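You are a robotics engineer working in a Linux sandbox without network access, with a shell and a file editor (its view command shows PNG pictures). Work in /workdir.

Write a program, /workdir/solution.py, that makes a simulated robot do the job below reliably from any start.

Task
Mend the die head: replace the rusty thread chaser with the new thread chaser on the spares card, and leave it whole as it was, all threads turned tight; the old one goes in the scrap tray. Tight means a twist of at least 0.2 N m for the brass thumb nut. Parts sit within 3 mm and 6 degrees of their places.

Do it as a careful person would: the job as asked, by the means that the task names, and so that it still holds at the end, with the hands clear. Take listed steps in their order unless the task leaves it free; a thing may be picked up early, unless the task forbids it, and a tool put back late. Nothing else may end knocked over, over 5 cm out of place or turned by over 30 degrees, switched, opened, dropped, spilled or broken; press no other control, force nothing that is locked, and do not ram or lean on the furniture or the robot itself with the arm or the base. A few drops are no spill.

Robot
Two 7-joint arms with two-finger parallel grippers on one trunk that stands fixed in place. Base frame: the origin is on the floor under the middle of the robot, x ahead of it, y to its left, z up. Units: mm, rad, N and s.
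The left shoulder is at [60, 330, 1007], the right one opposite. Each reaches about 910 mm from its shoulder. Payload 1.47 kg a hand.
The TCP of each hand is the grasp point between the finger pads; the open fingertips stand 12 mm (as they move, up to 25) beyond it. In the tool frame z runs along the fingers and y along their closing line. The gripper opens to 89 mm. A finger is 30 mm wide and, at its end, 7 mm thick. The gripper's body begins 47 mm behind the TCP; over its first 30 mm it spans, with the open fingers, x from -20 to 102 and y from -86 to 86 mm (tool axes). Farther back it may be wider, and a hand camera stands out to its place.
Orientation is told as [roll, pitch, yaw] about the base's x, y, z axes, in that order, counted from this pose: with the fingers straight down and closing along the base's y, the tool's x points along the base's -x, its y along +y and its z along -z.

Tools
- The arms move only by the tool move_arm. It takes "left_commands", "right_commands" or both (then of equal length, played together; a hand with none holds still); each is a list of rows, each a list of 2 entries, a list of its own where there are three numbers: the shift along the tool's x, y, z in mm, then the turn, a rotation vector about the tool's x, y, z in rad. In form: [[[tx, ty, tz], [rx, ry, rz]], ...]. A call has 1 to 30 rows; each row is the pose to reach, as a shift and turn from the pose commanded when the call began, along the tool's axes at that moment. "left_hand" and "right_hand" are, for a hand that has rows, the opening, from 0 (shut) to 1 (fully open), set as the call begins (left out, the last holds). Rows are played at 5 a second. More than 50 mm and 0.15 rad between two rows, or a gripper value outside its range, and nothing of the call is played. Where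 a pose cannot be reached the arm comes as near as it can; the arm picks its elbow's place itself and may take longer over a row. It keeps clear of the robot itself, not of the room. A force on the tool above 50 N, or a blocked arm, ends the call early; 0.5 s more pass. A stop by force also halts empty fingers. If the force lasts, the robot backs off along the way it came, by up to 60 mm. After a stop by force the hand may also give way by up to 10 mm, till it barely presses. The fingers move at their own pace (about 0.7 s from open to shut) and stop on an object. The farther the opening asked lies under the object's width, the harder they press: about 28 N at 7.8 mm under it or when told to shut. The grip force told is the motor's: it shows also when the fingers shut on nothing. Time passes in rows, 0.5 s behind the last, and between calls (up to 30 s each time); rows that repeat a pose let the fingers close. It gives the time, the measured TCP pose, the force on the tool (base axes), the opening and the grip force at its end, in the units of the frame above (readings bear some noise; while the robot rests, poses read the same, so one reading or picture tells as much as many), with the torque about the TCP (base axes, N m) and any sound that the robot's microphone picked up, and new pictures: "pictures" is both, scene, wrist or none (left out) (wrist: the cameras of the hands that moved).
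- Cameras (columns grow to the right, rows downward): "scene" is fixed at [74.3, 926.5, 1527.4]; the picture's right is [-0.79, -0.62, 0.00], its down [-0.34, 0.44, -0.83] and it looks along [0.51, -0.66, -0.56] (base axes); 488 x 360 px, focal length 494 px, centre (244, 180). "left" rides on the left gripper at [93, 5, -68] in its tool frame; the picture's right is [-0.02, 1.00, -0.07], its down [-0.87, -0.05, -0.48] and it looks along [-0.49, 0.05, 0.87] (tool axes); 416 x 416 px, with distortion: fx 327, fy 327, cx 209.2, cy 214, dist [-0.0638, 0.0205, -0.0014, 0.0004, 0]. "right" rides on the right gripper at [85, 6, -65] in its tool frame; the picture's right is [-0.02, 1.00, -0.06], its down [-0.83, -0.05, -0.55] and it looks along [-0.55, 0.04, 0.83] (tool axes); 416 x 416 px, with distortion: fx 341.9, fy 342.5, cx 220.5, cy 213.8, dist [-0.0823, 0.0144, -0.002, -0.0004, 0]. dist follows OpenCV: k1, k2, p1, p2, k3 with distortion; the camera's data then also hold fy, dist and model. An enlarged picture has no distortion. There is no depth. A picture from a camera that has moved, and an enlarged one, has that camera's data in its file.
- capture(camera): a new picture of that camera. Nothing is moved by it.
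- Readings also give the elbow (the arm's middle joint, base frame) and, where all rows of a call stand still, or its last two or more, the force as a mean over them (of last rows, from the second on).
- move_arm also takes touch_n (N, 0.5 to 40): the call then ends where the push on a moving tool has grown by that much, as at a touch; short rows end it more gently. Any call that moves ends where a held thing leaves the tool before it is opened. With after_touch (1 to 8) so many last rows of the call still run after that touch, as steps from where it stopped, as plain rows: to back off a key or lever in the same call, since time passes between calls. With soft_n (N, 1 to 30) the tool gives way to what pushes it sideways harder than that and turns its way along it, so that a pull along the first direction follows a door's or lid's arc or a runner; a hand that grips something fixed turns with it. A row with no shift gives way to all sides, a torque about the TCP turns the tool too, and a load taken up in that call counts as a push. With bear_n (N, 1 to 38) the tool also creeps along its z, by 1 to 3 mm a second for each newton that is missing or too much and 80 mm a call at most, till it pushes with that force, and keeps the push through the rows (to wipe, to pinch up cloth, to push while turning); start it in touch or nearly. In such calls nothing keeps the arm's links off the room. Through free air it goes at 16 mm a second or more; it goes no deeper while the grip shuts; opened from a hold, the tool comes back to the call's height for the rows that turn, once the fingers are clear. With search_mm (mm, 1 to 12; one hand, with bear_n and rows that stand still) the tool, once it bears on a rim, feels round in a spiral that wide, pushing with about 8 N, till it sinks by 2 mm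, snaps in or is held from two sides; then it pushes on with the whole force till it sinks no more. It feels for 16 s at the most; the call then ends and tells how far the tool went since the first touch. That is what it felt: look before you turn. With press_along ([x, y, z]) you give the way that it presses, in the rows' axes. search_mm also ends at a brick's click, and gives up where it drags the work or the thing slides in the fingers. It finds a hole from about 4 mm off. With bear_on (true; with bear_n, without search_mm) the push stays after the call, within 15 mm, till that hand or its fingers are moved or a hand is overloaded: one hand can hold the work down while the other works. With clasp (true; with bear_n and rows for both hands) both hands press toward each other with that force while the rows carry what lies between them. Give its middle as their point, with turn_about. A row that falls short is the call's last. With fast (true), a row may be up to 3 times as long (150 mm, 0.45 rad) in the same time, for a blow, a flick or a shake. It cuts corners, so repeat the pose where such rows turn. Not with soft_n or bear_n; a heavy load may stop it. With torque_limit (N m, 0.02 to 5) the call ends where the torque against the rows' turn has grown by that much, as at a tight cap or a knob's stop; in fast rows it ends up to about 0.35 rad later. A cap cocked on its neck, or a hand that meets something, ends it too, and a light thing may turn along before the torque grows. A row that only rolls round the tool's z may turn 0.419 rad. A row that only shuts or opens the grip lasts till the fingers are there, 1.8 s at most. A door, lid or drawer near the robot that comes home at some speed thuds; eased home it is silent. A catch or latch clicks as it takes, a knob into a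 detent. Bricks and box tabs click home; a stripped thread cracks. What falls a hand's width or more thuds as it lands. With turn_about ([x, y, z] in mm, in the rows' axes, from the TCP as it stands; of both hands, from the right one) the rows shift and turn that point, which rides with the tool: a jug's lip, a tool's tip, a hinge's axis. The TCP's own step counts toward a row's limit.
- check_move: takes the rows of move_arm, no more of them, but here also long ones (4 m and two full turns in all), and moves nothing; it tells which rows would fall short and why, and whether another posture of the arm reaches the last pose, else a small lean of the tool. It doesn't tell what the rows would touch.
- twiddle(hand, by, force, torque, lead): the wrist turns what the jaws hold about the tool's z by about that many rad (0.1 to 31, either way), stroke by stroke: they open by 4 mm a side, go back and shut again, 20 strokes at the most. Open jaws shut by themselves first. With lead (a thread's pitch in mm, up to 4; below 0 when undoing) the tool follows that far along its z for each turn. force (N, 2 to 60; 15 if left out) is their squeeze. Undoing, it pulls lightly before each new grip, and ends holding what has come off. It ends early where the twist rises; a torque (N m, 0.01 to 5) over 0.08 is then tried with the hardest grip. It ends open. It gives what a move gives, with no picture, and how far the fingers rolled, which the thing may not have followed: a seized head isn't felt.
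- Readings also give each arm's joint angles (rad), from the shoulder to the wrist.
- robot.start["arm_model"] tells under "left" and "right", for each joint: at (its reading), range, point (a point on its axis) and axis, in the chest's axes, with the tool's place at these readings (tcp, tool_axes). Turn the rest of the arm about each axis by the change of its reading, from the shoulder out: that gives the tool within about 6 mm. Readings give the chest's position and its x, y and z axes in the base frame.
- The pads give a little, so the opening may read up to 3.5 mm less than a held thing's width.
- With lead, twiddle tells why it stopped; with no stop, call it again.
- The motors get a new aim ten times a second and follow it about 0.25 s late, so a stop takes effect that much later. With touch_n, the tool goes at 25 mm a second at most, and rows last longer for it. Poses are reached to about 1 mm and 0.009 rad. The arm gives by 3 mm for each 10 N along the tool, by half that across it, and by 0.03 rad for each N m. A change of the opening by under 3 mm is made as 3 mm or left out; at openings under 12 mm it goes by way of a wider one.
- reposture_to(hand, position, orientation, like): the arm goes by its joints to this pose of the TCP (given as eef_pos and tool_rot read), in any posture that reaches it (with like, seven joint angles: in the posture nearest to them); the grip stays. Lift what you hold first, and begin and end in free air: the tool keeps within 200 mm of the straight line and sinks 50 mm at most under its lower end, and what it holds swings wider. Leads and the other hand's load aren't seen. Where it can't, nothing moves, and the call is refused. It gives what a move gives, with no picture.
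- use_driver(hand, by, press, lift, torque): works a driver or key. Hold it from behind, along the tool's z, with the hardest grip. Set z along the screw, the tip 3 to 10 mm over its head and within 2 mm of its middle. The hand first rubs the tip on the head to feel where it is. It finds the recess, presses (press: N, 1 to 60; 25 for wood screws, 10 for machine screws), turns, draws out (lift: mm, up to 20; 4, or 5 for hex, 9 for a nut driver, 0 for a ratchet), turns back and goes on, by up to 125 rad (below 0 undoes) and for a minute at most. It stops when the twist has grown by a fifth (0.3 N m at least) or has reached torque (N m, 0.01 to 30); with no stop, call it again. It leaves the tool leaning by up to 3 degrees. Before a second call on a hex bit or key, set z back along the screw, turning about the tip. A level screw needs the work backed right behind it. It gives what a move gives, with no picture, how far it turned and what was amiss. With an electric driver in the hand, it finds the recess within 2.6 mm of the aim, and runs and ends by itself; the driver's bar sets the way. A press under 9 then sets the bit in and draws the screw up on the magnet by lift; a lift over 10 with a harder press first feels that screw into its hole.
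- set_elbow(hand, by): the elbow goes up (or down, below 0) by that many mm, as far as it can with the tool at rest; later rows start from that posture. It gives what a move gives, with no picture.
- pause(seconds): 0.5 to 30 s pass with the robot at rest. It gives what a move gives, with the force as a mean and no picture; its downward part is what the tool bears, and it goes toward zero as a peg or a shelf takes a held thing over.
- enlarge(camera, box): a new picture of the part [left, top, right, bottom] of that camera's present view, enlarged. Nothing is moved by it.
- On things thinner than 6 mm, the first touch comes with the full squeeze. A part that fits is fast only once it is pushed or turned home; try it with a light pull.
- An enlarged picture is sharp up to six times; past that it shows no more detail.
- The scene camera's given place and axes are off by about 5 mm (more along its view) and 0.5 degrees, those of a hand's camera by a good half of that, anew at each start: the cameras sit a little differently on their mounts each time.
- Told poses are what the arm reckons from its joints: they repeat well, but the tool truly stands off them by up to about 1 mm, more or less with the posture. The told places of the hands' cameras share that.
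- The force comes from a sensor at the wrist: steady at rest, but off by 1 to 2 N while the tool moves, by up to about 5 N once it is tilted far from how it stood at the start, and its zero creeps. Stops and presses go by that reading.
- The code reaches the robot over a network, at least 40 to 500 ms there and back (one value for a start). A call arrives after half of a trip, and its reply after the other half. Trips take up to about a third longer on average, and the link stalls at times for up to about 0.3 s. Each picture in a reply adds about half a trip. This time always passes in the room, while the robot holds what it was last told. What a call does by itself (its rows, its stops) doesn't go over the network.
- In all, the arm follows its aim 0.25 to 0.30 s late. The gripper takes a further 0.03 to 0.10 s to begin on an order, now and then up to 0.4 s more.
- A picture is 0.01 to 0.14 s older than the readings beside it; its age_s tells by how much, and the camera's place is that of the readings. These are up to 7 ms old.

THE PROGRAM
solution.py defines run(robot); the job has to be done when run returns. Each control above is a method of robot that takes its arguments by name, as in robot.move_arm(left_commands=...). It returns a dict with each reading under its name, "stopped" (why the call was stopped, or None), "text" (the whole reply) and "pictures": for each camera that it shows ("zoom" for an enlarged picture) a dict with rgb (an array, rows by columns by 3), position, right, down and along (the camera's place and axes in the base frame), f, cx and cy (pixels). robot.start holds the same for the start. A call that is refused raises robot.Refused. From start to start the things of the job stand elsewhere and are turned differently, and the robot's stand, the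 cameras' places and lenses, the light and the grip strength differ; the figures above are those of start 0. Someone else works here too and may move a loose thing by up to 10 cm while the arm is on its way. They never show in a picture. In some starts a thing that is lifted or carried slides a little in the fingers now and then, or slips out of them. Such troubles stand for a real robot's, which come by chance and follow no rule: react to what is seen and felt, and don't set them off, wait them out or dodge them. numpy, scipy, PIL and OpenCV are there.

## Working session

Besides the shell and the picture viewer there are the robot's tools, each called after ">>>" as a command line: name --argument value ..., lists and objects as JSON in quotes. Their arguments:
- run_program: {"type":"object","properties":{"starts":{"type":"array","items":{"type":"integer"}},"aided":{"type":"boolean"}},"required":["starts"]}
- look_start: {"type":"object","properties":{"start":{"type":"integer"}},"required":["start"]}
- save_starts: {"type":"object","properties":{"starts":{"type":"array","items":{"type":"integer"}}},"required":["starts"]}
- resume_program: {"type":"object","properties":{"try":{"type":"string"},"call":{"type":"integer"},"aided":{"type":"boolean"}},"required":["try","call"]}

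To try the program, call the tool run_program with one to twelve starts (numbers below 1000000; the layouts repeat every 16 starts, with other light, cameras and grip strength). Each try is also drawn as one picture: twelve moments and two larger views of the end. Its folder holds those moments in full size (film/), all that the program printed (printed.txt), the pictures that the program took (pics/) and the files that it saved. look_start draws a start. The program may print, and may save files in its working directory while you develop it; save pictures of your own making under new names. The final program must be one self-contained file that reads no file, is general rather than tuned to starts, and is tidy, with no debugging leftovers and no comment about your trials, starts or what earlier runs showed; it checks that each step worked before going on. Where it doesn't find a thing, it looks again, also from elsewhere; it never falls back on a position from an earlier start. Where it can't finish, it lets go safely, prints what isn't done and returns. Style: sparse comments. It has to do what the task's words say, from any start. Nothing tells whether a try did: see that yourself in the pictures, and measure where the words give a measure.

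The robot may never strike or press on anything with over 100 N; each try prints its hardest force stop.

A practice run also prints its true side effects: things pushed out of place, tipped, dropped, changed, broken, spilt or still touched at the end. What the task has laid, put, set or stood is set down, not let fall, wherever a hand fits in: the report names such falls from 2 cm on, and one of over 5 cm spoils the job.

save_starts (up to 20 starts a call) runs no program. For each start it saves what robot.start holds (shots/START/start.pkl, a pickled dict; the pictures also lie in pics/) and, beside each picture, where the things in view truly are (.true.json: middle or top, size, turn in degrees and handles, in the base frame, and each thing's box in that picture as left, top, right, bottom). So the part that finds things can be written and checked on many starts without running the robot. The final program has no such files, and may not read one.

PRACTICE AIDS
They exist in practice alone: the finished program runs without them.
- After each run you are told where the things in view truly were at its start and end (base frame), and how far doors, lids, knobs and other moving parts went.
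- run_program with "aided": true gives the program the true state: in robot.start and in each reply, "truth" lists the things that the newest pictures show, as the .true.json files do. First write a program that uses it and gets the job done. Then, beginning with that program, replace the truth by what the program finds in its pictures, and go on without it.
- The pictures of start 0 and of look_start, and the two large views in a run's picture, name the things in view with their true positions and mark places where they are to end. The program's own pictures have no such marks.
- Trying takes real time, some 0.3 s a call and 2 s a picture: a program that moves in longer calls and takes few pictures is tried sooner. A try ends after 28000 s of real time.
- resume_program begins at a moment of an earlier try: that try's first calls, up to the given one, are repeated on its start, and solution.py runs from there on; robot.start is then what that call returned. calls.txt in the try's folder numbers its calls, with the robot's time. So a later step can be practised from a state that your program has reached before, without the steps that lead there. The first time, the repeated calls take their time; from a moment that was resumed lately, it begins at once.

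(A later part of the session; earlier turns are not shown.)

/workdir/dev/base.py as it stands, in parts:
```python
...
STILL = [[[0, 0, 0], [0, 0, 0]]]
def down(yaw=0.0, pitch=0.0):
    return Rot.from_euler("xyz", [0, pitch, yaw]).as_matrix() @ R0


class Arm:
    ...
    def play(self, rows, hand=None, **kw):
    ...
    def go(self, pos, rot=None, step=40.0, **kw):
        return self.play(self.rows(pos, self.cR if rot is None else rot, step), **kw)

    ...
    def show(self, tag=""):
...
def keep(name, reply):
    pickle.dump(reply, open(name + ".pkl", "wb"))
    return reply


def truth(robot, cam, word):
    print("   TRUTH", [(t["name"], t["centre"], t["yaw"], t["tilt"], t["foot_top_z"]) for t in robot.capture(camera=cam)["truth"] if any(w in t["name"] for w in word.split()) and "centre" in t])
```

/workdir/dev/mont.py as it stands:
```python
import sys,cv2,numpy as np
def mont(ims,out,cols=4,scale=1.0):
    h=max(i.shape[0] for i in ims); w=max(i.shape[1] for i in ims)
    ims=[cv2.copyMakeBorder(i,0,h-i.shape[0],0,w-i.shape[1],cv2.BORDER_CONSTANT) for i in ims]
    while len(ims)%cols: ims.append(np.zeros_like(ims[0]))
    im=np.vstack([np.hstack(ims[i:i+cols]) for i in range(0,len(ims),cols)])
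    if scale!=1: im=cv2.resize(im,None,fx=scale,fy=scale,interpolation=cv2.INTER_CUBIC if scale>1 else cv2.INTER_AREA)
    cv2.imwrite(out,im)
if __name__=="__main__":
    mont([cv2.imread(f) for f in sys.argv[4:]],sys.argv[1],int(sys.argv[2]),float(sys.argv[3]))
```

>>> resume_program --try "004_start0" --call 50 --aided true

```text
start 0: the program ran to its end; ended at 294 s after 181 calls; force stops 0; side effects: none; picture: runs/005_start0/film.png
truly, at the start (base frame, mm): die head body middle [675.0, 87.0, 768.0], turned -113.0 degrees; thread chaser middle [651.0, 77.0, 774.0], turned -158.0 degrees; thread chaser middle [719.0, -46.0, 749.0], turned -174.0 degrees; die head cover middle [676.0, 87.0, 794.0], turned -112.0 degrees; brass thumb nut middle [691.0, 123.0, 805.0], turned 144.0 degrees; brass thumb nut middle [660.0, 51.0, 802.0], turned -113.0 degrees; scrap tray top [601.0, 297.0, 742.0], turned 119.0 degrees; scrap tray middle [601.0, 297.0, 750.0], turned 119.0 degrees; spares card middle [578.0, -103.0, 741.0], turned -126.0 degrees
truly, at the end (base frame, mm): die head body middle [676.0, 87.0, 768.0], turned -113.0 degrees; thread chaser middle [685.0, 62.0, 774.0], turned -67.0 degrees; thread chaser middle [719.0, -46.0, 749.0], turned -174.0 degrees; die head cover middle [675.0, 86.0, 794.0], turned -112.0 degrees; brass thumb nut middle [560.0, 130.0, 750.0], turned 33.0 degrees; brass thumb nut middle [561.0, 61.0, 750.0], turned -165.0 degrees; rusty thread chaser middle [700.0, 97.0, 774.0], turned 22.0 degrees; scrap tray top [601.0, 297.0, 742.0], turned 119.0 degrees; leaflet middle [869.0, 104.0, 868.0], turned -89.0 degrees; spares card middle [578.0, -103.0, 741.0], turned -126.0 degrees; scrap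 tray middle [601.0, 297.0, 750.0], turned 119.0 degrees
4, -0.007, 1.803] F [-4.9, 3.6, 1.2] M [0.15, 0.16, -0.02] w 27.2 g 27.8 q7 -0.513
   pull t 256.1 pos [690.3, 124.0, 834.3] err [-0.7  1.  -2.4] rot [0.005, -0.007, 1.805] F [-3.7, 2.9, -3.0] M [0.11, 0.08, -0.02] w 27.2 g 27.2 q7 -0.513
   TRUTH [('brass thumb nut', [691.0, 123.0, 809.0], 84.0, 0, [798.0, 821.0]), ('brass thumb nut', [561.0, 61.0, 750.0], -165.0, 0, [738.0, 761.0])]
undo 10 t 263.6 pos [690.1, 124.4, 834.8] err [-0.9  1.4  0.5] rot [0.004, -0.007, 1.798] F [-5.5, 6.1, 1.5] M [0.15, 0.11, -0.01] w 27.2 g 28.0 q7 -0.518
   pull t 264.4 pos [690.1, 124.4, 834.8] err [-0.9  1.4 -2.5] rot [0.004, -0.007, 1.798] F [-3.8, 5.0, -2.7] M [0.12, 0.07, 0.0] w 27.2 g 27.7 q7 -0.518
   TRUTH [('brass thumb nut', [691.0, 123.0, 810.0], -139.0, 0, [798.0, 822.0]), ('brass thumb nut', [561.0, 61.0, 750.0], -165.0, 0, [738.0, 761.0])]
undo 11 t 271.6 pos [690.4, 123.8, 835.0] err [-0.6  0.8  0.1] rot [0.002, -0.007, 1.801] F [-4.9, 4.5, 1.4] M [0.16, 0.14, 0.01] w 27.2 g 27.8 q7 -0.515
   pull t 272.4 pos [690.3, 123.8, 836.0] err [-0.7  0.8 -1.9] rot [0.0, -0.008, 1.801] F [-3.6, 3.7, -1.5] M [0.14, 0.07, 0.01] w 27.2 g 28.2 q7 -0.515
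   TRUTH [('brass thumb nut', [691.0, 123.0, 811.0], -1.0, 0, [799.0, 823.0]), ('brass thumb nut', [561.0, 61.0, 750.0], -165.0, 0, [738.0, 761.0])]
undo 12 t 279.3 pos [690.6, 123.4, 834.9] err [-0.4  0.4 -0.5] rot [0.005, -0.007, 1.803] F [-1.7, 1.1, -0.3] M [0.11, 0.04, 0.0] w 27.2 g 28.3 q7 -0.515
   pull t 280.2 pos [691.3, 122.2, 838.9] err [ 0.3 -0.8  0.5] rot [0.002, -0.003, 1.8] F [-0.3, -0.1, -0.8] M [0.01, -0.04, 0.02] w 27.2 g 27.9 q7 -0.518
   TRUTH [('brass thumb nut', [692.0, 121.0, 814.0], 136.0, 0, [802.0, 826.0]), ('brass thumb nut', [561.0, 61.0, 750.0], -165.0, 0, [738.0, 761.0])]
set t 288.5 pos [560.1, 129.9, 774.7] err [0. 0. 0.] rot [0.002, 0.001, -0.002] F [-0.1, -0.1, -0.1] M [0.02, -0.04, 0.01] w 27.2 g 28.2 q7 -1.998
     ["stopped in row 11 (left hand): the force on the tool changed by as much as was asked; the commanded pose now lies on the row's line, as far along as t"]
 t 293.1 pos [675.7, 87.6, 859.9] err [ 0.7  0.6 -0.1] rot [0.0, 0.001, -0.002] F [0.1, -0.3, -0.5] M [0.04, 0.02, 0.02] w 53.3 g 0.1 q7 -2.262
   TRUTH [('die head body', [676.0, 87.0, 768.0], -113.0, 0, [738.0, 799.0]), ('die head cover', [675.0, 86.0, 794.0], -112.0, 0, [785.0, 803.0]), ('brass thumb nut', [560.0, 130.0, 750.0], 33.0, 0, [738.0, 761.0]), ('brass thumb nut', [561.0, 61.0, 750.0], -165.0, 0, [738.0, 761.0])]
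```

```bash
cd /workdir && D=$(ls -d runs/* | tail -1); echo $D; cat $D/printed.txt | sed 's/brass thumb nut/nut/g; s/die head //g' | cut -c1-200;  python3 dev/mont.py pics/m.png 3 1 $(ls $D/pics/*zoom.png) $(ls $D/pics/*left.png | tail -1)
```

```text
runs/005_start0
undo 0 t 77.7 pos [660.1, 50.6, 828.0] err [-0.2 -0.2  0.4] rot [-0.002, 0.003, 1.643] F [-1.6, -2.0, 0.1] M [0.06, 0.14, -0.01] w 27.2 g 28.2 q7 -0.545
   pull t 78.5 pos [660.1, 50.7, 828.0] err [-0.2 -0.1 -2.6] rot [-0.002, 0.003, 1.643] F [-0.6, -2.4, -3.0] M [-0.05, 0.13, 0.02] w 27.2 g 28.1 q7 -0.545
   TRUTH [('nut', [691.0, 123.0, 805.0], 144.0, 0, [793.0, 816.0]), ('nut', [660.0, 51.0, 804.0], -61.0, 0, [792.0, 816.0])]
undo 1 t 84.7 pos [660.2, 51.5, 829.4] err [-0.1  0.7  1.3] rot [0.0, 0.002, 1.64] F [-5.1, 1.3, 1.1] M [0.01, -0.02, 0.03] w 27.2 g 28.3 q7 -0.548
   pull t 85.6 pos [660.3, 51.5, 829.4] err [-0.   0.7 -1.7] rot [0.0, 0.002, 1.642] F [-4.1, 0.4, -3.2] M [-0.04, -0.12, 0.03] w 27.2 g 28.3 q7 -0.546
   TRUTH [('nut', [691.0, 123.0, 805.0], 144.0, 0, [793.0, 816.0]), ('nut', [660.0, 51.0, 804.0], 76.0, 0, [793.0, 816.0])]
undo 2 t 92.2 pos [660.0, 51.2, 829.8] err [-0.3  0.4  1.1] rot [0.0, 0.004, 1.642] F [-2.4, -1.4, 0.3] M [0.08, 0.17, 0.0] w 27.2 g 27.6 q7 -0.546
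   pull t 93.1 pos [660.0, 51.2, 829.8] err [-0.3  0.4 -1.9] rot [0.0, 0.005, 1.641] F [-1.0, -2.6, -4.1] M [-0.04, 0.14, 0.04] w 27.2 g 28.5 q7 -0.546
   TRUTH [('nut', [691.0, 123.0, 805.0], 144.0, 0, [793.0, 816.0]), ('nut', [660.0, 51.0, 805.0], -146.0, 0, [793.0, 817.0])]
undo 3 t 99.1 pos [660.2, 50.7, 830.1] err [-0.1 -0.1  0.8] rot [0.0, 0.0, 1.642] F [-3.0, -0.8, -0.1] M [-0.01, 0.04, -0.01] w 27.2 g 28.0 q7 -0.546
   pull t 100.0 pos [660.2, 50.7, 830.1] err [-0.1 -0.1 -2.2] rot [0.0, 0.0, 1.642] F [-2.2, -2.0, -4.5] M [-0.07, -0.01, 0.0] w 27.2 g 27.5 q7 -0.546
   TRUTH [('nut', [691.0, 123.0, 805.0], 144.0, 0, [793.0, 816.0]), ('nut', [660.0, 51.0, 805.0], -8.0, 0, [793.0, 817.0])]
undo 4 t 106.5 pos [660.2, 50.9, 831.4] err [-0.1  0.1  1.5] rot [0.0, 0.0, 1.642] F [-3.2, -0.9, 0.2] M [-0.02, 0.0, 0.0] w 27.2 g 28.0 q7 -0.548
   pull t 107.3 pos [660.2, 50.9, 831.4] err [-0.1  0.1 -1.5] rot [0.0, 0.0, 1.642] F [-1.8, -2.4, -4.3] M [-0.06, -0.02, 0.0] w 27.2 g 27.9 q7 -0.548
   TRUTH [('nut', [691.0, 123.0, 805.0], 144.0, 0, [793.0, 816.0]), ('nut', [660.0, 51.0, 806.0], 129.0, 0, [794.0, 817.0])]
undo 5 t 113.6 pos [660.1, 50.8, 831.9] err [-0.2 -0.   1.5] rot [-0.002, 0.004, 1.643] F [-2.5, -1.4, -0.3] M [-0.04, 0.07, 0.01] w 27.2 g 28.0 q7 -0.546
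   pull t 114.4 pos [660.1, 50.8, 831.9] err [-0.2 -0.  -1.5] rot [-0.002, 0.004, 1.643] F [-1.7, -2.4, -4.5] M [-0.06, -0.02, 0.0] w 27.2 g 28.5 q7 -0.545
   TRUTH [('nut', [691.0, 123.0, 805.0], 144.0, 0, [793.0, 816.0]), ('nut', [660.0, 51.0, 806.0], -93.0, 0, [794.0, 818.0])]
undo 6 t 120.6 pos [660.1, 51.2, 832.2] err [-0.2  0.4  1.2] rot [-0.002, 0.004, 1.644] F [-2.8, -1.2, 0.2] M [-0.02, -0.01, -0.01] w 27.2 g 27.7 q7 -0.545
   pull t 121.5 pos [660.1, 51.2, 832.2] err [-0.2  0.4 -1.8] rot [-0.002, 0.004, 1.644] F [-1.5, -2.7, -4.1] M [-0.03, -0.1, 0.01] w 27.2 g 27.9 q7 -0.543
   TRUTH [('nut', [691.0, 123.0, 805.0], 144.0, 0, [793.0, 816.0]), ('nut', [660.0, 51.0, 807.0], 46.0, 0, [795.0, 818.0])]
undo 7 t 127.6 pos [660.0, 51.0, 832.7] err [-0.3  0.2  1.1] rot [-0.002, 0.002, 1.641] F [-2.4, -1.3, -0.1] M [-0.03, -0.06, -0.01] w 26.8 g 27.9 q7 -0.548
   pull t 128.4 pos [660.0, 51.0, 832.7] err [-0.3  0.2 -1.9] rot [-0.002, 0.002, 1.642] F [-1.3, -2.6, -4.3] M [-0.05, -0.01, 0.0] w 26.8 g 27.8 q7 -0.546
   TRUTH [('nut', [691.0, 123.0, 805.0], 144.0, 0, [793.0, 816.0]), ('nut', [661.0, 51.0, 807.0], -177.0, 0, [795.0, 819.0])]
undo 8 t 134.7 pos [660.2, 51.3, 833.4] err [-0.1  0.5  1.2] rot [-0.002, 0.004, 1.644] F [-2.3, -2.1, 0.0] M [0.07, 0.11, -0.01] w 26.8 g 27.2 q7 -0.545
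   pull t 135.5 pos [660.2, 51.3, 833.4] err [-0.1  0.5 -1.8] rot [-0.002, 0.004, 1.644] F [-0.7, -3.5, -4.2] M [0.03, 0.13, -0.01] w 26.8 g 27.8 q7 -0.545
   TRUTH [('nut', [691.0, 123.0, 805.0], 144.0, 0, [793.0, 816.0]), ('nut', [660.0, 51.0, 808.0], -39.0, 0, [796.0, 819.0])]
undo 9 t 141.8 pos [660.3, 51.2, 834.0] err [-0.   0.4  1.3] rot [-0.002, 0.004, 1.639] F [-2.9, -1.6, 0.0] M [0.03, 0.06, -0.03] w 27.2 g 28.5 q7 -0.55
   pull t 142.6 pos [660.3, 51.2, 834.0] err [-0.   0.4 -1.7] rot [-0.002, 0.005, 1.639] F [-1.1, -3.0, -4.5] M [-0.04, 0.05, -0.02] w 27.2 g 27.9 q7 -0.55
   TRUTH [('nut', [691.0, 123.0, 805.0], 144.0, 0, [793.0, 816.0]), ('nut', [660.0, 51.0, 808.0], 98.0, 0, [796.0, 820.0])]
undo 10 t 148.8 pos [660.3, 51.1, 834.6] err [-0.   0.3  1.3] rot [-0.002, 0.002, 1.637] F [-3.2, -1.4, 0.1] M [0.03, 0.04, -0.01] w 27.2 g 27.9 q7 -0.552
   pull t 149.6 pos [660.3, 51.1, 834.6] err [-0.   0.3 -1.7] rot [-0.002, 0.002, 1.637] F [-2.2, -2.5, -4.3] M [-0.03, -0.07, 0.0] w 27.2 g 28.1 q7 -0.552
   TRUTH [('nut', [691.0, 123.0, 805.0], 144.0, 0, [793.0, 816.0]), ('nut', [661.0, 51.0, 809.0], -124.0, 0, [797.0, 820.0])]
undo 11 t 156.1 pos [660.3, 51.0, 835.2] err [-0.   0.2  1.3] rot [0.0, 0.003, 1.644] F [-2.4, -1.2, -0.3] M [-0.02, 0.05, 0.0] w 27.2 g 27.5 q7 -0.546
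   pull t 156.9 pos [660.3, 51.0, 835.2] err [-0.   0.2 -1.7] rot [0.0, 0.003, 1.644] F [-1.7, -3.0, -4.6] M [-0.04, -0.02, 0.0] w 27.2 g 27.7 q7 -0.545
   TRUTH [('nut', [691.0, 123.0, 805.0], 144.0, 0, [793.0, 816.0]), ('nut', [661.0, 51.0, 809.0], 14.0, 0, [797.0, 821.0])]
undo 12 t 163.1 pos [660.2, 51.0, 836.0] err [-0.1  0.2  1.6] rot [0.0, 0.0, 1.643] F [-2.3, -2.3, -0.6] M [-0.02, 0.04, 0.0] w 27.2 g 27.5 q7 -0.548
   pull t 163.9 pos [660.3, 51.0, 836.0] err [-0.   0.2 -1.4] rot [0.0, 0.0, 1.643] F [-1.6, -2.8, -4.7] M [-0.06, -0.07, 0.0] w 27.2 g 28.1 q7 -0.548
   TRUTH [('nut', [691.0, 123.0, 805.0], 144.0, 0, [793.0, 816.0]), ('nut', [661.0, 51.0, 809.0], 151.0, 0, [798.0, 821.0])]
undo 13 t 170.0 pos [660.6, 51.4, 836.5] err [0.3 0.6 1.5] rot [0.0, 0.002, 1.639] F [-2.3, -1.9, -0.1] M [-0.05, 0.04, 0.0] w 27.2 g 27.7 q7 -0.553
   pull t 170.9 pos [661.0, 52.0, 838.9] err [0.7 1.2 0.9] rot [-0.002, 0.0, 1.639] F [-0.2, 0.0, -1.1] M [-0.01, -0.03, 0.0] w 27.2 g 28.5 q7 -0.555
   TRUTH [('nut', [691.0, 123.0, 805.0], 144.0, 0, [793.0, 816.0]), ('nut', [661.0, 51.0, 813.0], -71.0, 0, [801.0, 824.0])]
set t 179.2 pos [560.9, 61.2, 775.9] err [0. 0. 0.] rot [-0.002, -0.005, -0.002] F [0.0, -0.2, -0.1] M [0.0, -0.01, 0.01] w 27.2 g 28.0 q7 -1.93
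     ["stopped in row 10 (left hand): the force on the tool changed by as much as was asked; the commanded pose now lies on the row's line, as far along as t"]
 t 183.2 pos [691.1, 122.8, 860.4] err [ 0.1 -0.2  0.4] rot [0.003, -0.002, -0.602] F [0.2, 0.6, -0.6] M [-0.09, 0.03, 0.01] w 40.0 g 0.1 q7 -2.922
 t 185.3 pos [691.1, 122.5, 827.8] err [ 0.1 -0.5 -0.2] rot [0.003, -0.002, -0.6] F [-0.1, -0.1, -0.3] M [0.0, 0.01, -0.01] w 40.0 g 0.1 q7 -2.911
undo 0 t 188.2 pos [690.4, 124.2, 828.3] err [-0.6  1.2 -0.3] rot [0.007, -0.005, 1.798] F [-6.0, 4.6, 1.2] M [0.13, 0.14, -0.02] w 26.8 g 28.3 q7 -0.52
   pull t 189.0 pos [690.4, 124.2, 828.3] err [-0.6  1.2 -3.3] rot [0.007, -0.003, 1.799] F [-3.5, 3.2, -3.1] M [0.12, 0.08, -0.02] w 26.8 g 27.5 q7 -0.518
   TRUTH [('nut', [691.0, 123.0, 805.0], -78.0, 0, [793.0, 817.0]), ('nut', [561.0, 61.0, 750.0], -165.0, 0, [738.0, 761.0])]
undo 1 t 195.8 pos [690.1, 124.6, 829.2] err [-0.9  1.6  0.1] rot [0.007, -0.003, 1.798] F [-3.5, 4.9, 1.4] M [0.13, 0.15, -0.03] w 26.8 g 28.3 q7 -0.518
   pull t 196.7 pos [690.2, 124.5, 829.2] err [-0.8  1.5 -2.9] rot [0.007, -0.005, 1.805] F [-5.8, 5.0, -2.8] M [0.02, 0.2, -0.02] w 26.8 g 28.3 q7 -0.513
   TRUTH [('nut', [691.0, 123.0, 806.0], 60.0, 0, [794.0, 817.0]), ('nut', [561.0, 61.0, 750.0], -165.0, 0, [738.0, 761.0])]
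undo 2 t 203.3 pos [690.1, 124.2, 829.8] err [-0.9  1.2  0.1] rot [0.004, -0.005, 1.799] F [-6.5, 4.4, 1.3] M [0.06, -0.02, -0.03] w 27.2 g 28.0 q7 -0.517
   pull t 204.1 pos [690.1, 124.2, 829.8] err [-0.9  1.2 -2.9] rot [0.006, -0.005, 1.799] F [-4.6, 3.5, -3.1] M [0.0, -0.09, -0.02] w 27.2 g 27.6 q7 -0.517
   TRUTH [('nut', [691.0, 123.0, 806.0], -162.0, 0, [794.0, 818.0]), ('nut', [561.0, 61.0, 750.0], -165.0, 0, [738.0, 761.0])]
undo 3 t 210.7 pos [690.2, 124.1, 830.7] err [-0.8  1.1  0.4] rot [0.003, -0.005, 1.797] F [-6.5, 4.1, 1.6] M [0.08, -0.01, -0.04] w 27.2 g 27.5 q7 -0.518
   pull t 211.6 pos [690.2, 124.1, 830.7] err [-0.8  1.1 -2.6] rot [0.003, -0.007, 1.799] F [-4.7, 3.0, -2.7] M [0.07, -0.1, -0.01] w 27.2 g 27.9 q7 -0.517
   TRUTH [('nut', [691.0, 123.0, 806.0], -24.0, 0, [795.0, 818.0]), ('nut', [561.0, 61.0, 750.0], -165.0, 0, [738.0, 761.0])]
undo 4 t 218.1 pos [690.1, 124.5, 831.4] err [-0.9  1.5  0.5] rot [0.004, -0.009, 1.805] F [-6.2, 4.4, 1.3] M [0.06, -0.01, -0.02] w 27.2 g 27.9 q7 -0.513
   pull t 218.9 pos [690.1, 124.5, 831.4] err [-0.9  1.5 -2.5] rot [0.004, -0.009, 1.803] F [-3.8, 3.3, -2.9] M [0.1, 0.02, 0.03] w 27.2 g 27.9 q7 -0.513
   TRUTH [('nut', [691.0, 123.0, 807.0], 114.0, 0, [795.0, 819.0]), ('nut', [561.0, 61.0, 750.0], -165.0, 0, [738.0, 761.0])]
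undo 5 t 225.6 pos [690.1, 124.5, 831.6] err [-0.9  1.5  0.2] rot [0.005, -0.004, 1.801] F [-2.5, 4.4, 1.5] M [0.18, 0.14, -0.02] w 27.2 g 27.9 q7 -0.517
   pull t 226.4 pos [690.1, 124.5, 831.6] err [-0.9  1.5 -2.8] rot [0.005, -0.003, 1.799] F [-2.5, 3.1, -2.8] M [0.11, 0.05, 0.0] w 27.2 g 28.4 q7 -0.517
   TRUTH [('nut', [691.0, 123.0, 807.0], -108.0, 0, [796.0, 819.0]), ('nut', [561.0, 61.0, 750.0], -165.0, 0, [738.0, 761.0])]
undo 6 t 233.0 pos [690.1, 124.5, 832.3] err [-0.9  1.5  0.3] rot [0.003, -0.005, 1.801] F [-4.7, 4.5, 1.2] M [0.13, 0.13, -0.01] w 27.2 g 27.1 q7 -0.515
   pull t 233.8 pos [690.1, 124.5, 832.3] err [-0.9  1.5 -2.7] rot [0.003, -0.005, 1.801] F [-2.4, 3.1, -3.5] M [0.1, 0.1, 0.0] w 27.2 g 27.9 q7 -0.513
   TRUTH [('nut', [691.0, 123.0, 808.0], 30.0, 0, [796.0, 820.0]), ('nut', [561.0, 61.0, 750.0], -165.0, 0, [738.0, 761.0])]
undo 7 t 240.3 pos [690.1, 124.1, 832.3] err [-0.9  1.1 -0.3] rot [0.002, -0.005, 1.803] F [-4.9, 4.1, 0.8] M [0.14, 0.16, 0.0] w 27.2 g 28.1 q7 -0.511
   pull t 241.1 pos [690.2, 124.1, 832.4] err [-0.8  1.1 -3.2] rot [0.004, -0.005, 1.803] F [-3.2, 3.3, -3.0] M [0.1, 0.03, -0.02] w 27.2 g 28.0 q7 -0.511
   TRUTH [('nut', [691.0, 123.0, 808.0], 168.0, 0, [797.0, 820.0]), ('nut', [561.0, 61.0, 750.0], -165.0, 0, [738.0, 761.0])]
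undo 8 t 247.8 pos [690.1, 124.0, 833.5] err [-0.9  1.   0.3] rot [0.003, -0.006, 1.801] F [-4.8, 4.6, 1.3] M [0.15, 0.11, -0.03] w 26.8 g 28.6 q7 -0.515
   pull t 248.6 pos [690.1, 124.0, 833.5] err [-0.9  1.  -2.7] rot [0.003, -0.006, 1.801] F [-3.3, 3.2, -3.0] M [0.12, 0.06, -0.02] w 26.8 g 27.9 q7 -0.515
   TRUTH [('nut', [691.0, 123.0, 809.0], -54.0, 0, [797.0, 821.0]), ('nut', [561.0, 61.0, 750.0], -165.0, 0, [738.0, 761.0])]
undo 9 t 255.2 pos [690.2, 124.0, 834.3] err [-0.8  1.   0.6] rot [0.004, -0.007, 1.803] F [-4.9, 3.6, 1.2] M [0.15, 0.16, -0.02] w 27.2 g 27.8 q7 -0.513
   pull t 256.1 pos [690.3, 124.0, 834.3] err [-0.7  1.  -2.4] rot [0.005, -0.007, 1.805] F [-3.7, 2.9, -3.0] M [0.11, 0.08, -0.02] w 27.2 g 27.2 q7 -0.513
   TRUTH [('nut', [691.0, 123.0, 809.0], 84.0, 0, [798.0, 821.0]), ('nut', [561.0, 61.0, 750.0], -165.0, 0, [738.0, 761.0])]
undo 10 t 263.6 pos [690.1, 124.4, 834.8] err [-0.9  1.4  0.5] rot [0.004, -0.007, 1.798] F [-5.5, 6.1, 1.5] M [0.15, 0.11, -0.01] w 27.2 g 28.0 q7 -0.518
   pull t 264.4 pos [690.1, 124.4, 834.8] err [-0.9  1.4 -2.5] rot [0.004, -0.007, 1.798] F [-3.8, 5.0, -2.7] M [0.12, 0.07, 0.0] w 27.2 g 27.7 q7 -0.518
   TRUTH [('nut', [691.0, 123.0, 810.0], -139.0, 0, [798.0, 822.0]), ('nut', [561.0, 61.0, 750.0], -165.0, 0, [738.0, 761.0])]
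undo 11 t 271.6 pos [690.4, 123.8, 835.0] err [-0.6  0.8  0.1] rot [0.002, -0.007, 1.801] F [-4.9, 4.5, 1.4] M [0.16, 0.14, 0.01] w 27.2 g 27.8 q7 -0.515
   pull t 272.4 pos [690.3, 123.8, 836.0] err [-0.7  0.8 -1.9] rot [0.0, -0.008, 1.801] F [-3.6, 3.7, -1.5] M [0.14, 0.07, 0.01] w 27.2 g 28.2 q7 -0.515
   TRUTH [('nut', [691.0, 123.0, 811.0], -1.0, 0, [799.0, 823.0]), ('nut', [561.0, 61.0, 750.0], -165.0, 0, [738.0, 761.0])]
undo 12 t 279.3 pos [690.6, 123.4, 834.9] err [-0.4  0.4 -0.5] rot [0.005, -0.007, 1.803] F [-1.7, 1.1, -0.3] M [0.11, 0.04, 0.0] w 27.2 g 28.3 q7 -0.515
   pull t 280.2 pos [691.3, 122.2, 838.9] err [ 0.3 -0.8  0.5] rot [0.002, -0.003, 1.8] F [-0.3, -0.1, -0.8] M [0.01, -0.04, 0.02] w 27.2 g 27.9 q7 -0.518
   TRUTH [('nut', [692.0, 121.0, 814.0], 136.0, 0, [802.0, 826.0]), ('nut', [561.0, 61.0, 750.0], -165.0, 0, [738.0, 761.0])]
set t 288.5 pos [560.1, 129.9, 774.7] err [0. 0. 0.] rot [0.002, 0.001, -0.002] F [-0.1, -0.1, -0.1] M [0.02, -0.04, 0.01] w 27.2 g 28.2 q7 -1.998
     ["stopped in row 11 (left hand): the force on the tool changed by as much as was asked; the commanded pose now lies on the row's line, as far along as t"]
 t 293.1 pos [675.7, 87.6, 859.9] err [ 0.7  0.6 -0.1] rot [0.0, 0.001, -0.002] F [0.1, -0.3, -0.5] M [0.04, 0.02, 0.02] w 53.3 g 0.1 q7 -2.262
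   TRUTH [('body', [676.0, 87.0, 768.0], -113.0, 0, [738.0, 799.0]), ('cover', [675.0, 86.0, 794.0], -112.0, 0, [785.0, 803.0]), ('nut', [560.0, 130.0, 750.0], 33.0, 0, [738.0, 761.0]), ('nut', [561.0
```

View /workdir/pics/m.png

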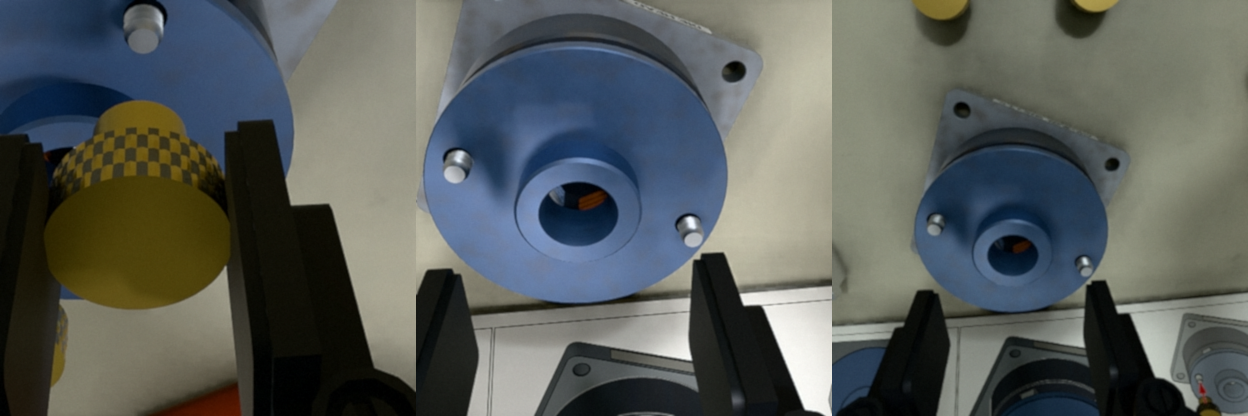

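```bash
cd /workdir && cat dev/base.py > solution.py; cat >> solution.py <<'EOF'


def run(robot):
    a = Arm(robot, "left")
    y = np.radians(67)
    a.go([675, 86, 850], down(y))
    a.go([675, 86, 818], step=3, touch_n=5); a.show()
    a.play(STILL, hand=0); a.show("grip")
    a.go(a.cp + [0, 0, 25], step=3); a.show("lift")
    keep("cov_held", robot.capture(camera="left"))
    a.go([712, 230, 843])
    a.go([712, 230, 780])
    a.go([712, 230, 762], step=1.01, touch_n=4); a.show("set")
    a.play(STILL, hand=0.6)
    a.go([712, 230, 850], hand=1.0)
    keep("cov_down", robot.capture(camera="left"))
    truth(robot, "left", "cover")
    a.go([675, 87, 850], down(0))
    keep("open0", robot.enlarge(camera="left", box=[70, 100, 350, 380]))
    a.go([675, 87, 850], down(1.5))
    keep("open1", robot.enlarge(camera="left", box=[70, 100, 350, 380]))
    a.go([700, 97, 830], down(np.radians(22)), hand=0.25)
    keep("open2", robot.enlarge(camera="left", box=[110, 170, 310, 370]))
    a.go([702, 98, 801], step=2, touch_n=4); a.show()
    a.play(STILL, hand=0); a.show("grip")
    a.go(a.cp + [0, 0, 25], step=3); a.show("lift")
    keep("ch_held", robot.enlarge(camera="left", box=[110, 200, 310, 400]))
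    a.go([700, 97, 860])
    a.go([601, 297, 860])
    keep("tray", robot.capture(camera="left"))
    a.go([601, 297, 790])
    a.go([601, 297, 770], step=1.01, touch_n=3); a.show("set")
    a.play(STILL, hand=0.3)
    a.go([601, 297, 860])
    a.go([675, 87, 850], down(0), hand=1.0)
    keep("empty0", robot.enlarge(camera="left", box=[70, 100, 350, 380]))
    a.go([700, 97, 830], down(1.9))
    keep("empty1", robot.enlarge(camera="left", box=[110, 150, 310, 350]))
    truth(robot, "left", "chaser body")
EOF
```

```text
(no output)
```

>>> resume_program --try "005_start0" --call 181 --aided true

```text
start 0: the program ran to its end; ended at 282 s after 34 calls; force stops 0; side effects: the hand isn't clear of head cover; head nut was turned back after it was tightened; picture: runs/006_start0/film.png
truly, at the start (base frame, mm): die head body middle [675.0, 87.0, 768.0], turned -113.0 degrees; thread chaser middle [651.0, 77.0, 774.0], turned -158.0 degrees; thread chaser middle [719.0, -46.0, 749.0], turned -174.0 degrees; die head cover middle [676.0, 87.0, 794.0], turned -112.0 degrees; brass thumb nut middle [691.0, 123.0, 805.0], turned 144.0 degrees; brass thumb nut middle [660.0, 51.0, 802.0], turned -113.0 degrees; scrap tray top [601.0, 297.0, 742.0], turned 119.0 degrees; scrap tray middle [601.0, 297.0, 750.0], turned 119.0 degrees; spares card middle [578.0, -103.0, 741.0], turned -126.0 degrees
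truly, at the end (base frame, mm): die head body middle [676.0, 87.0, 768.0], turned -114.0 degrees; thread chaser middle [652.0, 78.0, 774.0], turned -159.0 degrees; thread chaser middle [719.0, -46.0, 749.0], turned -174.0 degrees; thread chaser middle [667.0, 111.0, 774.0], turned 111.0 degrees; die head cover middle [677.0, 87.0, 794.0], turned -114.0 degrees; brass thumb nut middle [692.0, 123.0, 808.0], turned 118.0 degrees; brass thumb nut middle [561.0, 61.0, 750.0], turned -165.0 degrees; scrap tray top [601.0, 297.0, 742.0], turned 119.0 degrees; leaflet middle [869.0, 104.0, 868.0], turned -89.0 degrees; scrap tray middle [601.0, 297.0, 750.0], turned 119.0 degrees; spares card middle [578.0, -103.0, 741.0], turned -126.0 degrees
 t 236.6 pos [675.6, 85.9, 826.1] err [0. 0. 0.] rot [-0.002, -0.003, 1.17] F [0.0, -0.1, 0.3] M [-0.01, 0.01, 0.01] w 36.7 g 0.2 q7 -1.075
     ["stopped in row 11 (left hand): the force on the tool changed by as much as was asked; the commanded pose now lies on the row's line, as far along as t"]
grip t 237.6 pos [674.9, 86.8, 826.6] err [-0.7  0.9  0.5] rot [-0.002, -0.003, 1.17] F [0.2, -0.3, 0.7] M [0.03, -0.02, 0.01] w 0.0 g 22.6 q7 -1.073
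lift t 240.0 pos [674.8, 86.7, 851.1] err [-0.8  0.8  0. ] rot [-0.002, -0.003, 1.17] F [-0.1, 0.0, -0.2] M [0.0, -0.01, 0.0] w 0.0 g 22.3 q7 -1.079
set t 248.4 pos [711.0, 231.0, 761.8] err [-1.   1.  -0.2] rot [-0.002, -0.003, 1.17] F [0.0, -0.1, -0.2] M [0.01, 0.0, 0.01] w 0.0 g 22.5 q7 -1.285
   TRUTH [('die head cover', [677.0, 87.0, 794.0], -114.0, 0, [785.0, 803.0])]
 t 261.2 pos [697.5, 91.1, 837.0] err [0. 0. 0.] rot [0.003, 0.003, 0.374] F [0.5, -1.9, 0.6] M [-0.01, -0.01, 0.0] w 22.3 g 0.0 q7 -1.958
     ["stopped in row 3 (left hand): the force on the tool changed by as much as was asked; the commanded pose now lies on the row's line, as far along as th"]
grip t 262.5 pos [697.7, 92.3, 836.9] err [ 0.2  1.2 -0.1] rot [0.002, 0.003, 0.374] F [-0.1, -0.1, -0.2] M [0.0, 0.0, 0.02] w 0.0 g 20.4 q7 -1.958
lift t 264.9 pos [697.9, 92.5, 861.8] err [ 0.4  1.4 -0.2] rot [0.002, 0.003, 0.374] F [-0.2, -0.2, -0.3] M [0.02, -0.03, 0.01] w 0.0 g 20.1 q7 -1.97
set t 273.6 pos [601.0, 298.1, 769.3] err [ 0.   1.1 -0.7] rot [0.002, 0.005, 0.374] F [0.1, -0.4, -0.1] M [0.05, 0.04, 0.01] w 0.0 g 20.0 q7 -1.95
   TRUTH [('die head body', [676.0, 87.0, 768.0], -114.0, 0, [738.0, 799.0]), ('thread chaser', [652.0, 78.0, 774.0], -159.0, 0, [763.0, 785.0]), ('thread chaser', [719.0, -46.0, 749.0], -174.0, 0, [738.0, 759.0]), ('thread chaser', [667.0, 111.0, 774.0], 111.0, 0, [763.0, 785.0])]
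```

```bash
cd /workdir && D=$(ls -d runs/* | tail -1); echo $D; head -8 $D/printed.txt | cut -c1-200; cat > dev/pk.py <<'EOF'
import sys,pickle
sys.path.insert(0,'/workdir/dev')
from mont import mont
def pic(f):
    r=pickle.load(open(f,'rb'))
    return list(r['pictures'].values())[0] if 'pictures' in r else r
if __name__=="__main__":
    mont([pic(sys.argv[3]+'/'+n+'.pkl')['rgb'][:,:,::-1].copy() for n in sys.argv[4:]],'/workdir/pics/m.png',int(sys.argv[1]),float(sys.argv[2]))
EOF
python3 dev/pk.py 3 1.2 $D cov_held cov_down open0 open1 open2 ch_held tray empty0 empty1
```

```text
runs/006_start0
 t 236.6 pos [675.6, 85.9, 826.1] err [0. 0. 0.] rot [-0.002, -0.003, 1.17] F [0.0, -0.1, 0.3] M [-0.01, 0.01, 0.01] w 36.7 g 0.2 q7 -1.075
     ["stopped in row 11 (left hand): the force on the tool changed by as much as was asked; the commanded pose now lies on the row's line, as far along as t"]
grip t 237.6 pos [674.9, 86.8, 826.6] err [-0.7  0.9  0.5] rot [-0.002, -0.003, 1.17] F [0.2, -0.3, 0.7] M [0.03, -0.02, 0.01] w 0.0 g 22.6 q7 -1.073
lift t 240.0 pos [674.8, 86.7, 851.1] err [-0.8  0.8  0. ] rot [-0.002, -0.003, 1.17] F [-0.1, 0.0, -0.2] M [0.0, -0.01, 0.0] w 0.0 g 22.3 q7 -1.079
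set t 248.4 pos [711.0, 231.0, 761.8] err [-1.   1.  -0.2] rot [-0.002, -0.003, 1.17] F [0.0, -0.1, -0.2] M [0.01, 0.0, 0.01] w 0.0 g 22.5 q7 -1.285
   TRUTH [('die head cover', [677.0, 87.0, 794.0], -114.0, 0, [785.0, 803.0])]
 t 261.2 pos [697.5, 91.1, 837.0] err [0. 0. 0.] rot [0.003, 0.003, 0.374] F [0.5, -1.9, 0.6] M [-0.01, -0.01, 0.0] w 22.3 g 0.0 q7 -1.958
     ["stopped in row 3 (left hand): the force on the tool changed by as much as was asked; the commanded pose now lies on the row's line, as far along as th"]
```

View /workdir/pics/m.png

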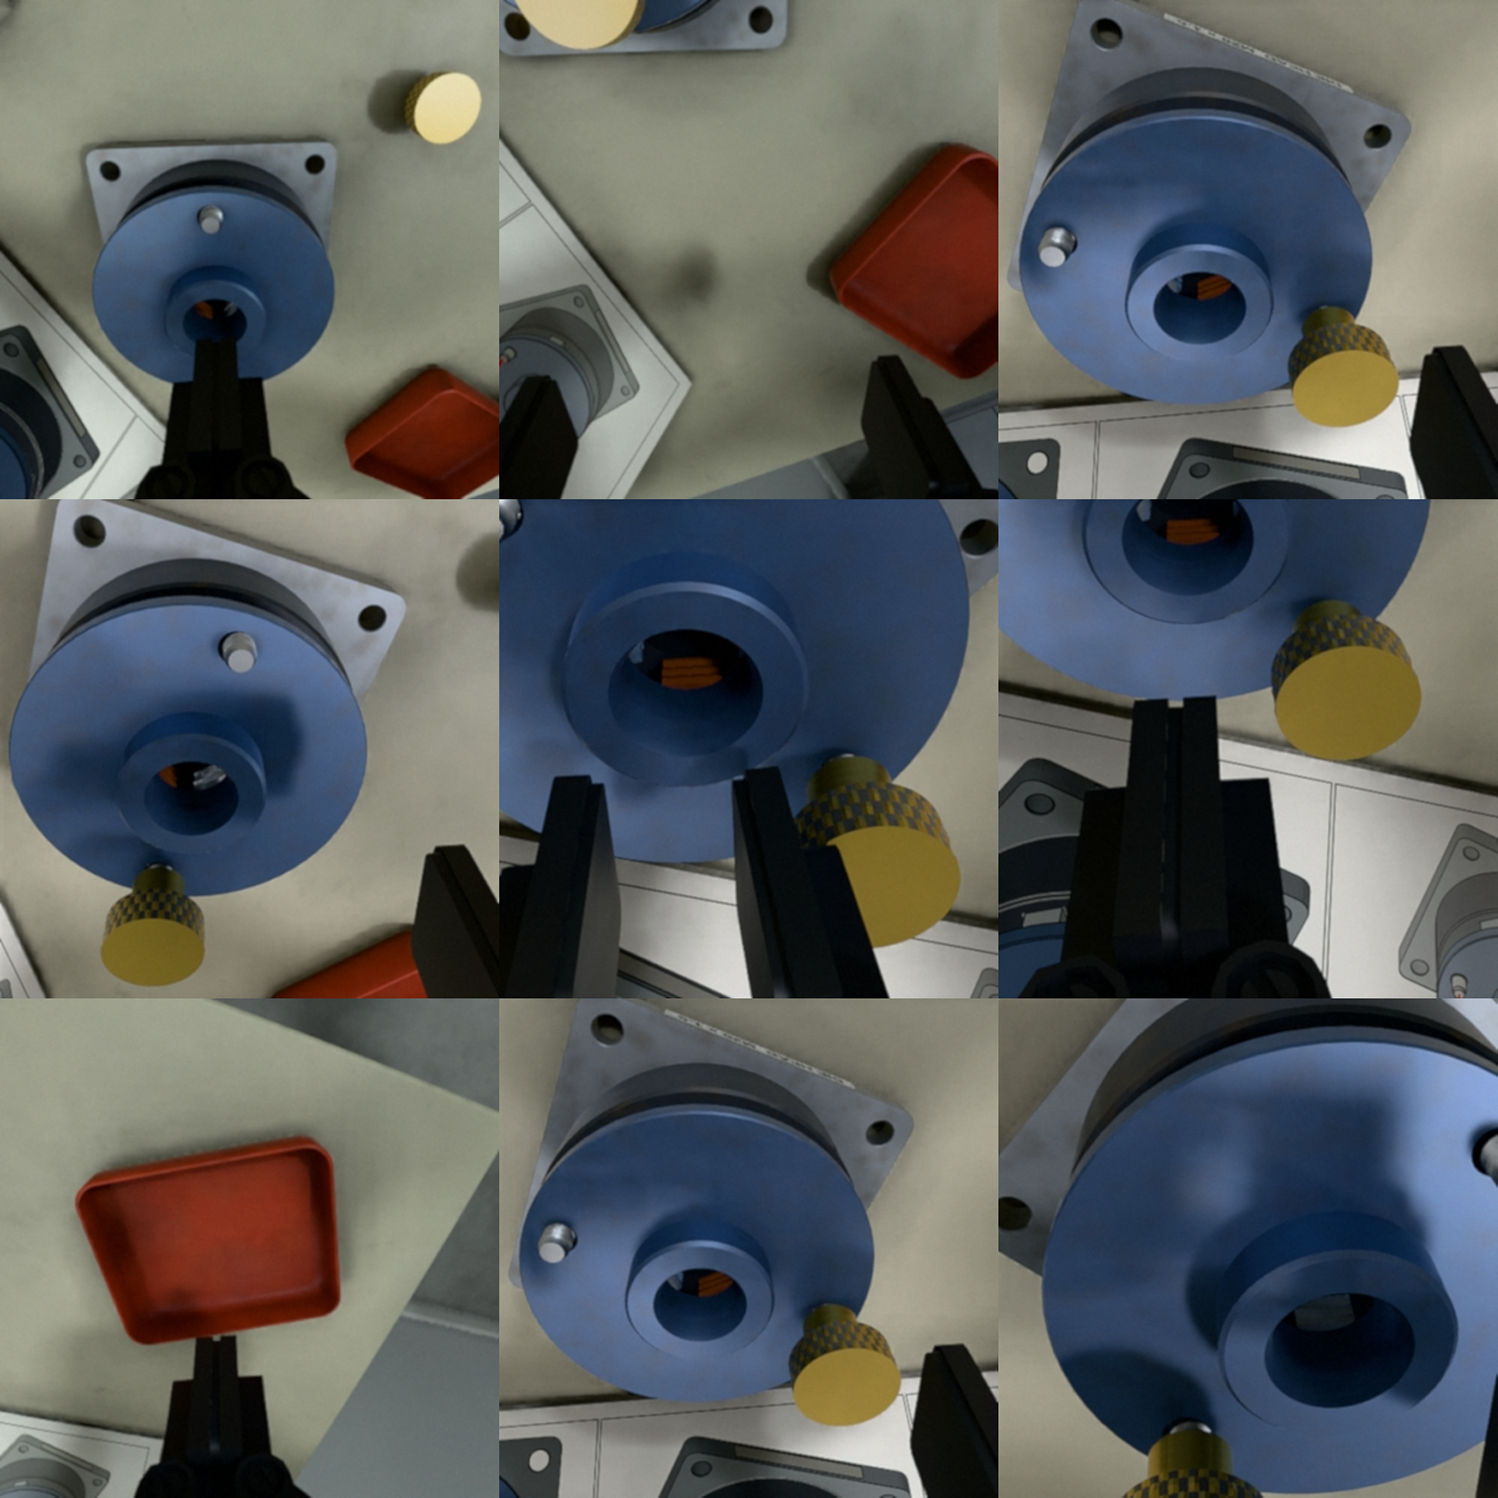

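```bash
cd /workdir && tail -2 runs/005_start0/calls.txt
```

```text
230 293.4 s enlarge
231 293.6 s capture
```

>>> resume_program --try "005_start0" --call 231 --aided true

```text
start 0: the program ran to its end; ended at 345 s after 34 calls; force stops 0; side effects: none; picture: runs/007_start0/film.png
truly, at the start (base frame, mm): die head body middle [675.0, 87.0, 768.0], turned -113.0 degrees; thread chaser middle [651.0, 77.0, 774.0], turned -158.0 degrees; thread chaser middle [719.0, -46.0, 749.0], turned -174.0 degrees; die head cover middle [676.0, 87.0, 794.0], turned -112.0 degrees; brass thumb nut middle [691.0, 123.0, 805.0], turned 144.0 degrees; brass thumb nut middle [660.0, 51.0, 802.0], turned -113.0 degrees; scrap tray top [601.0, 297.0, 742.0], turned 119.0 degrees; scrap tray middle [601.0, 297.0, 750.0], turned 119.0 degrees; spares card middle [578.0, -103.0, 741.0], turned -126.0 degrees
truly, at the end (base frame, mm): die head body middle [676.0, 87.0, 768.0], turned -113.0 degrees; thread chaser middle [651.0, 77.0, 774.0], turned -158.0 degrees; thread chaser middle [685.0, 62.0, 774.0], turned -67.0 degrees; thread chaser middle [719.0, -46.0, 749.0], turned -174.0 degrees; thread chaser middle [666.0, 111.0, 774.0], turned 112.0 degrees; die head cover middle [713.0, 230.0, 747.0], turned -112.0 degrees; brass thumb nut middle [560.0, 130.0, 750.0], turned 33.0 degrees; brass thumb nut middle [561.0, 61.0, 750.0], turned -165.0 degrees; rusty thread chaser middle [700.0, 97.0, 774.0], turned 22.0 degrees; scrap tray top [601.0, 297.0, 742.0], turned 119.0 degrees; leaflet middle [869.0, 104.0, 868.0], turned -89.0 degrees; scrap tray middle [601.0, 297.0, 750.0], turned 119.0 degrees; spares card middle [578.0, -103.0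, 741.0], turned -126.0 degrees
 t 299.8 pos [674.4, 85.0, 818.5] err [-0.6 -1.   0.5] rot [0.0, -0.002, 1.168] F [-0.2, -0.2, -0.2] M [0.04, -0.03, 0.01] w 53.3 g 0.0 q7 -1.073
grip t 301.3 pos [674.4, 85.2, 818.5] err [-0.6 -0.8  0.5] rot [0.0, -0.002, 1.168] F [0.0, -0.2, -0.4] M [0.01, 0.0, 0.01] w 39.2 g 28.0 q7 -1.073
lift t 303.7 pos [675.0, 85.3, 843.2] err [ 0.  -0.7  0.2] rot [0.0, -0.002, 1.168] F [-0.2, -0.1, -4.3] M [0.0, -0.04, 0.02] w 39.2 g 28.3 q7 -1.082
set t 309.4 pos [712.1, 229.4, 771.1] err [0. 0. 0.] rot [0.0, -0.002, 1.168] F [0.2, -0.6, -2.6] M [0.07, 0.06, 0.02] w 39.2 g 28.2 q7 -1.29
     ["stopped in row 12 (left hand): the force on the tool changed by as much as was asked; the commanded pose now lies on the row's line, as far along as t"]
   TRUTH [('die head cover', [713.0, 230.0, 747.0], -112.0, 0, [738.0, 756.0])]
 t 323.1 pos [700.3, 97.7, 815.4] err [0. 0. 0.] rot [0.0, -0.004, 0.387] F [-0.1, -0.3, -0.1] M [0.04, 0.02, 0.02] w 21.6 g 0.0 q7 -1.944
     ["stopped in row 11 (left hand): the force on the tool changed by as much as was asked; the commanded pose now lies on the row's line, as far along as t"]
grip t 324.1 pos [700.4, 97.7, 815.3] err [ 0.1  0.  -0.1] rot [-0.002, -0.002, 0.387] F [0.1, -0.3, -0.5] M [0.03, 0.03, 0.02] w 0.0 g 22.7 q7 -1.944
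lift t 326.6 pos [701.0, 97.9, 841.0] err [0.7 0.2 0.6] rot [-0.002, -0.004, 0.387] F [0.0, -0.1, -0.6] M [0.01, -0.01, 0.01] w 0.0 g 22.6 q7 -1.953
set t 336.7 pos [601.9, 297.3, 769.7] err [ 0.9  0.3 -0.3] rot [-0.002, -0.002, 0.387] F [-0.3, -0.1, -0.3] M [0.02, -0.03, 0.01] w 0.0 g 22.3 q7 -1.934
   TRUTH [('die head body', [676.0, 87.0, 768.0], -113.0, 0, [738.0, 799.0]), ('thread chaser', [651.0, 77.0, 774.0], -158.0, 0, [763.0, 785.0]), ('thread chaser', [685.0, 62.0, 774.0], -67.0, 0, [763.0, 785.0]), ('thread chaser', [719.0, -46.0, 749.0], -174.0, 0, [738.0, 759.0]), ('thread chaser', [666.0, 111.0, 774.0], 112.0, 0, [763.0, 785.0]), ('rusty thread chaser', [700.0, 97.0, 774.0], 22.0, 0, [763.0, 785.0])]
```

```bash
cd /workdir && D=$(ls -d runs/* | tail -1); echo $D; tail -1 $D/calls.txt; python3 dev/pk.py 3 1.2 $D cov_held cov_down open0 open1 open2 ch_held tray empty0 empty1
```

```text
runs/007_start0
265 345.0 s capture
```

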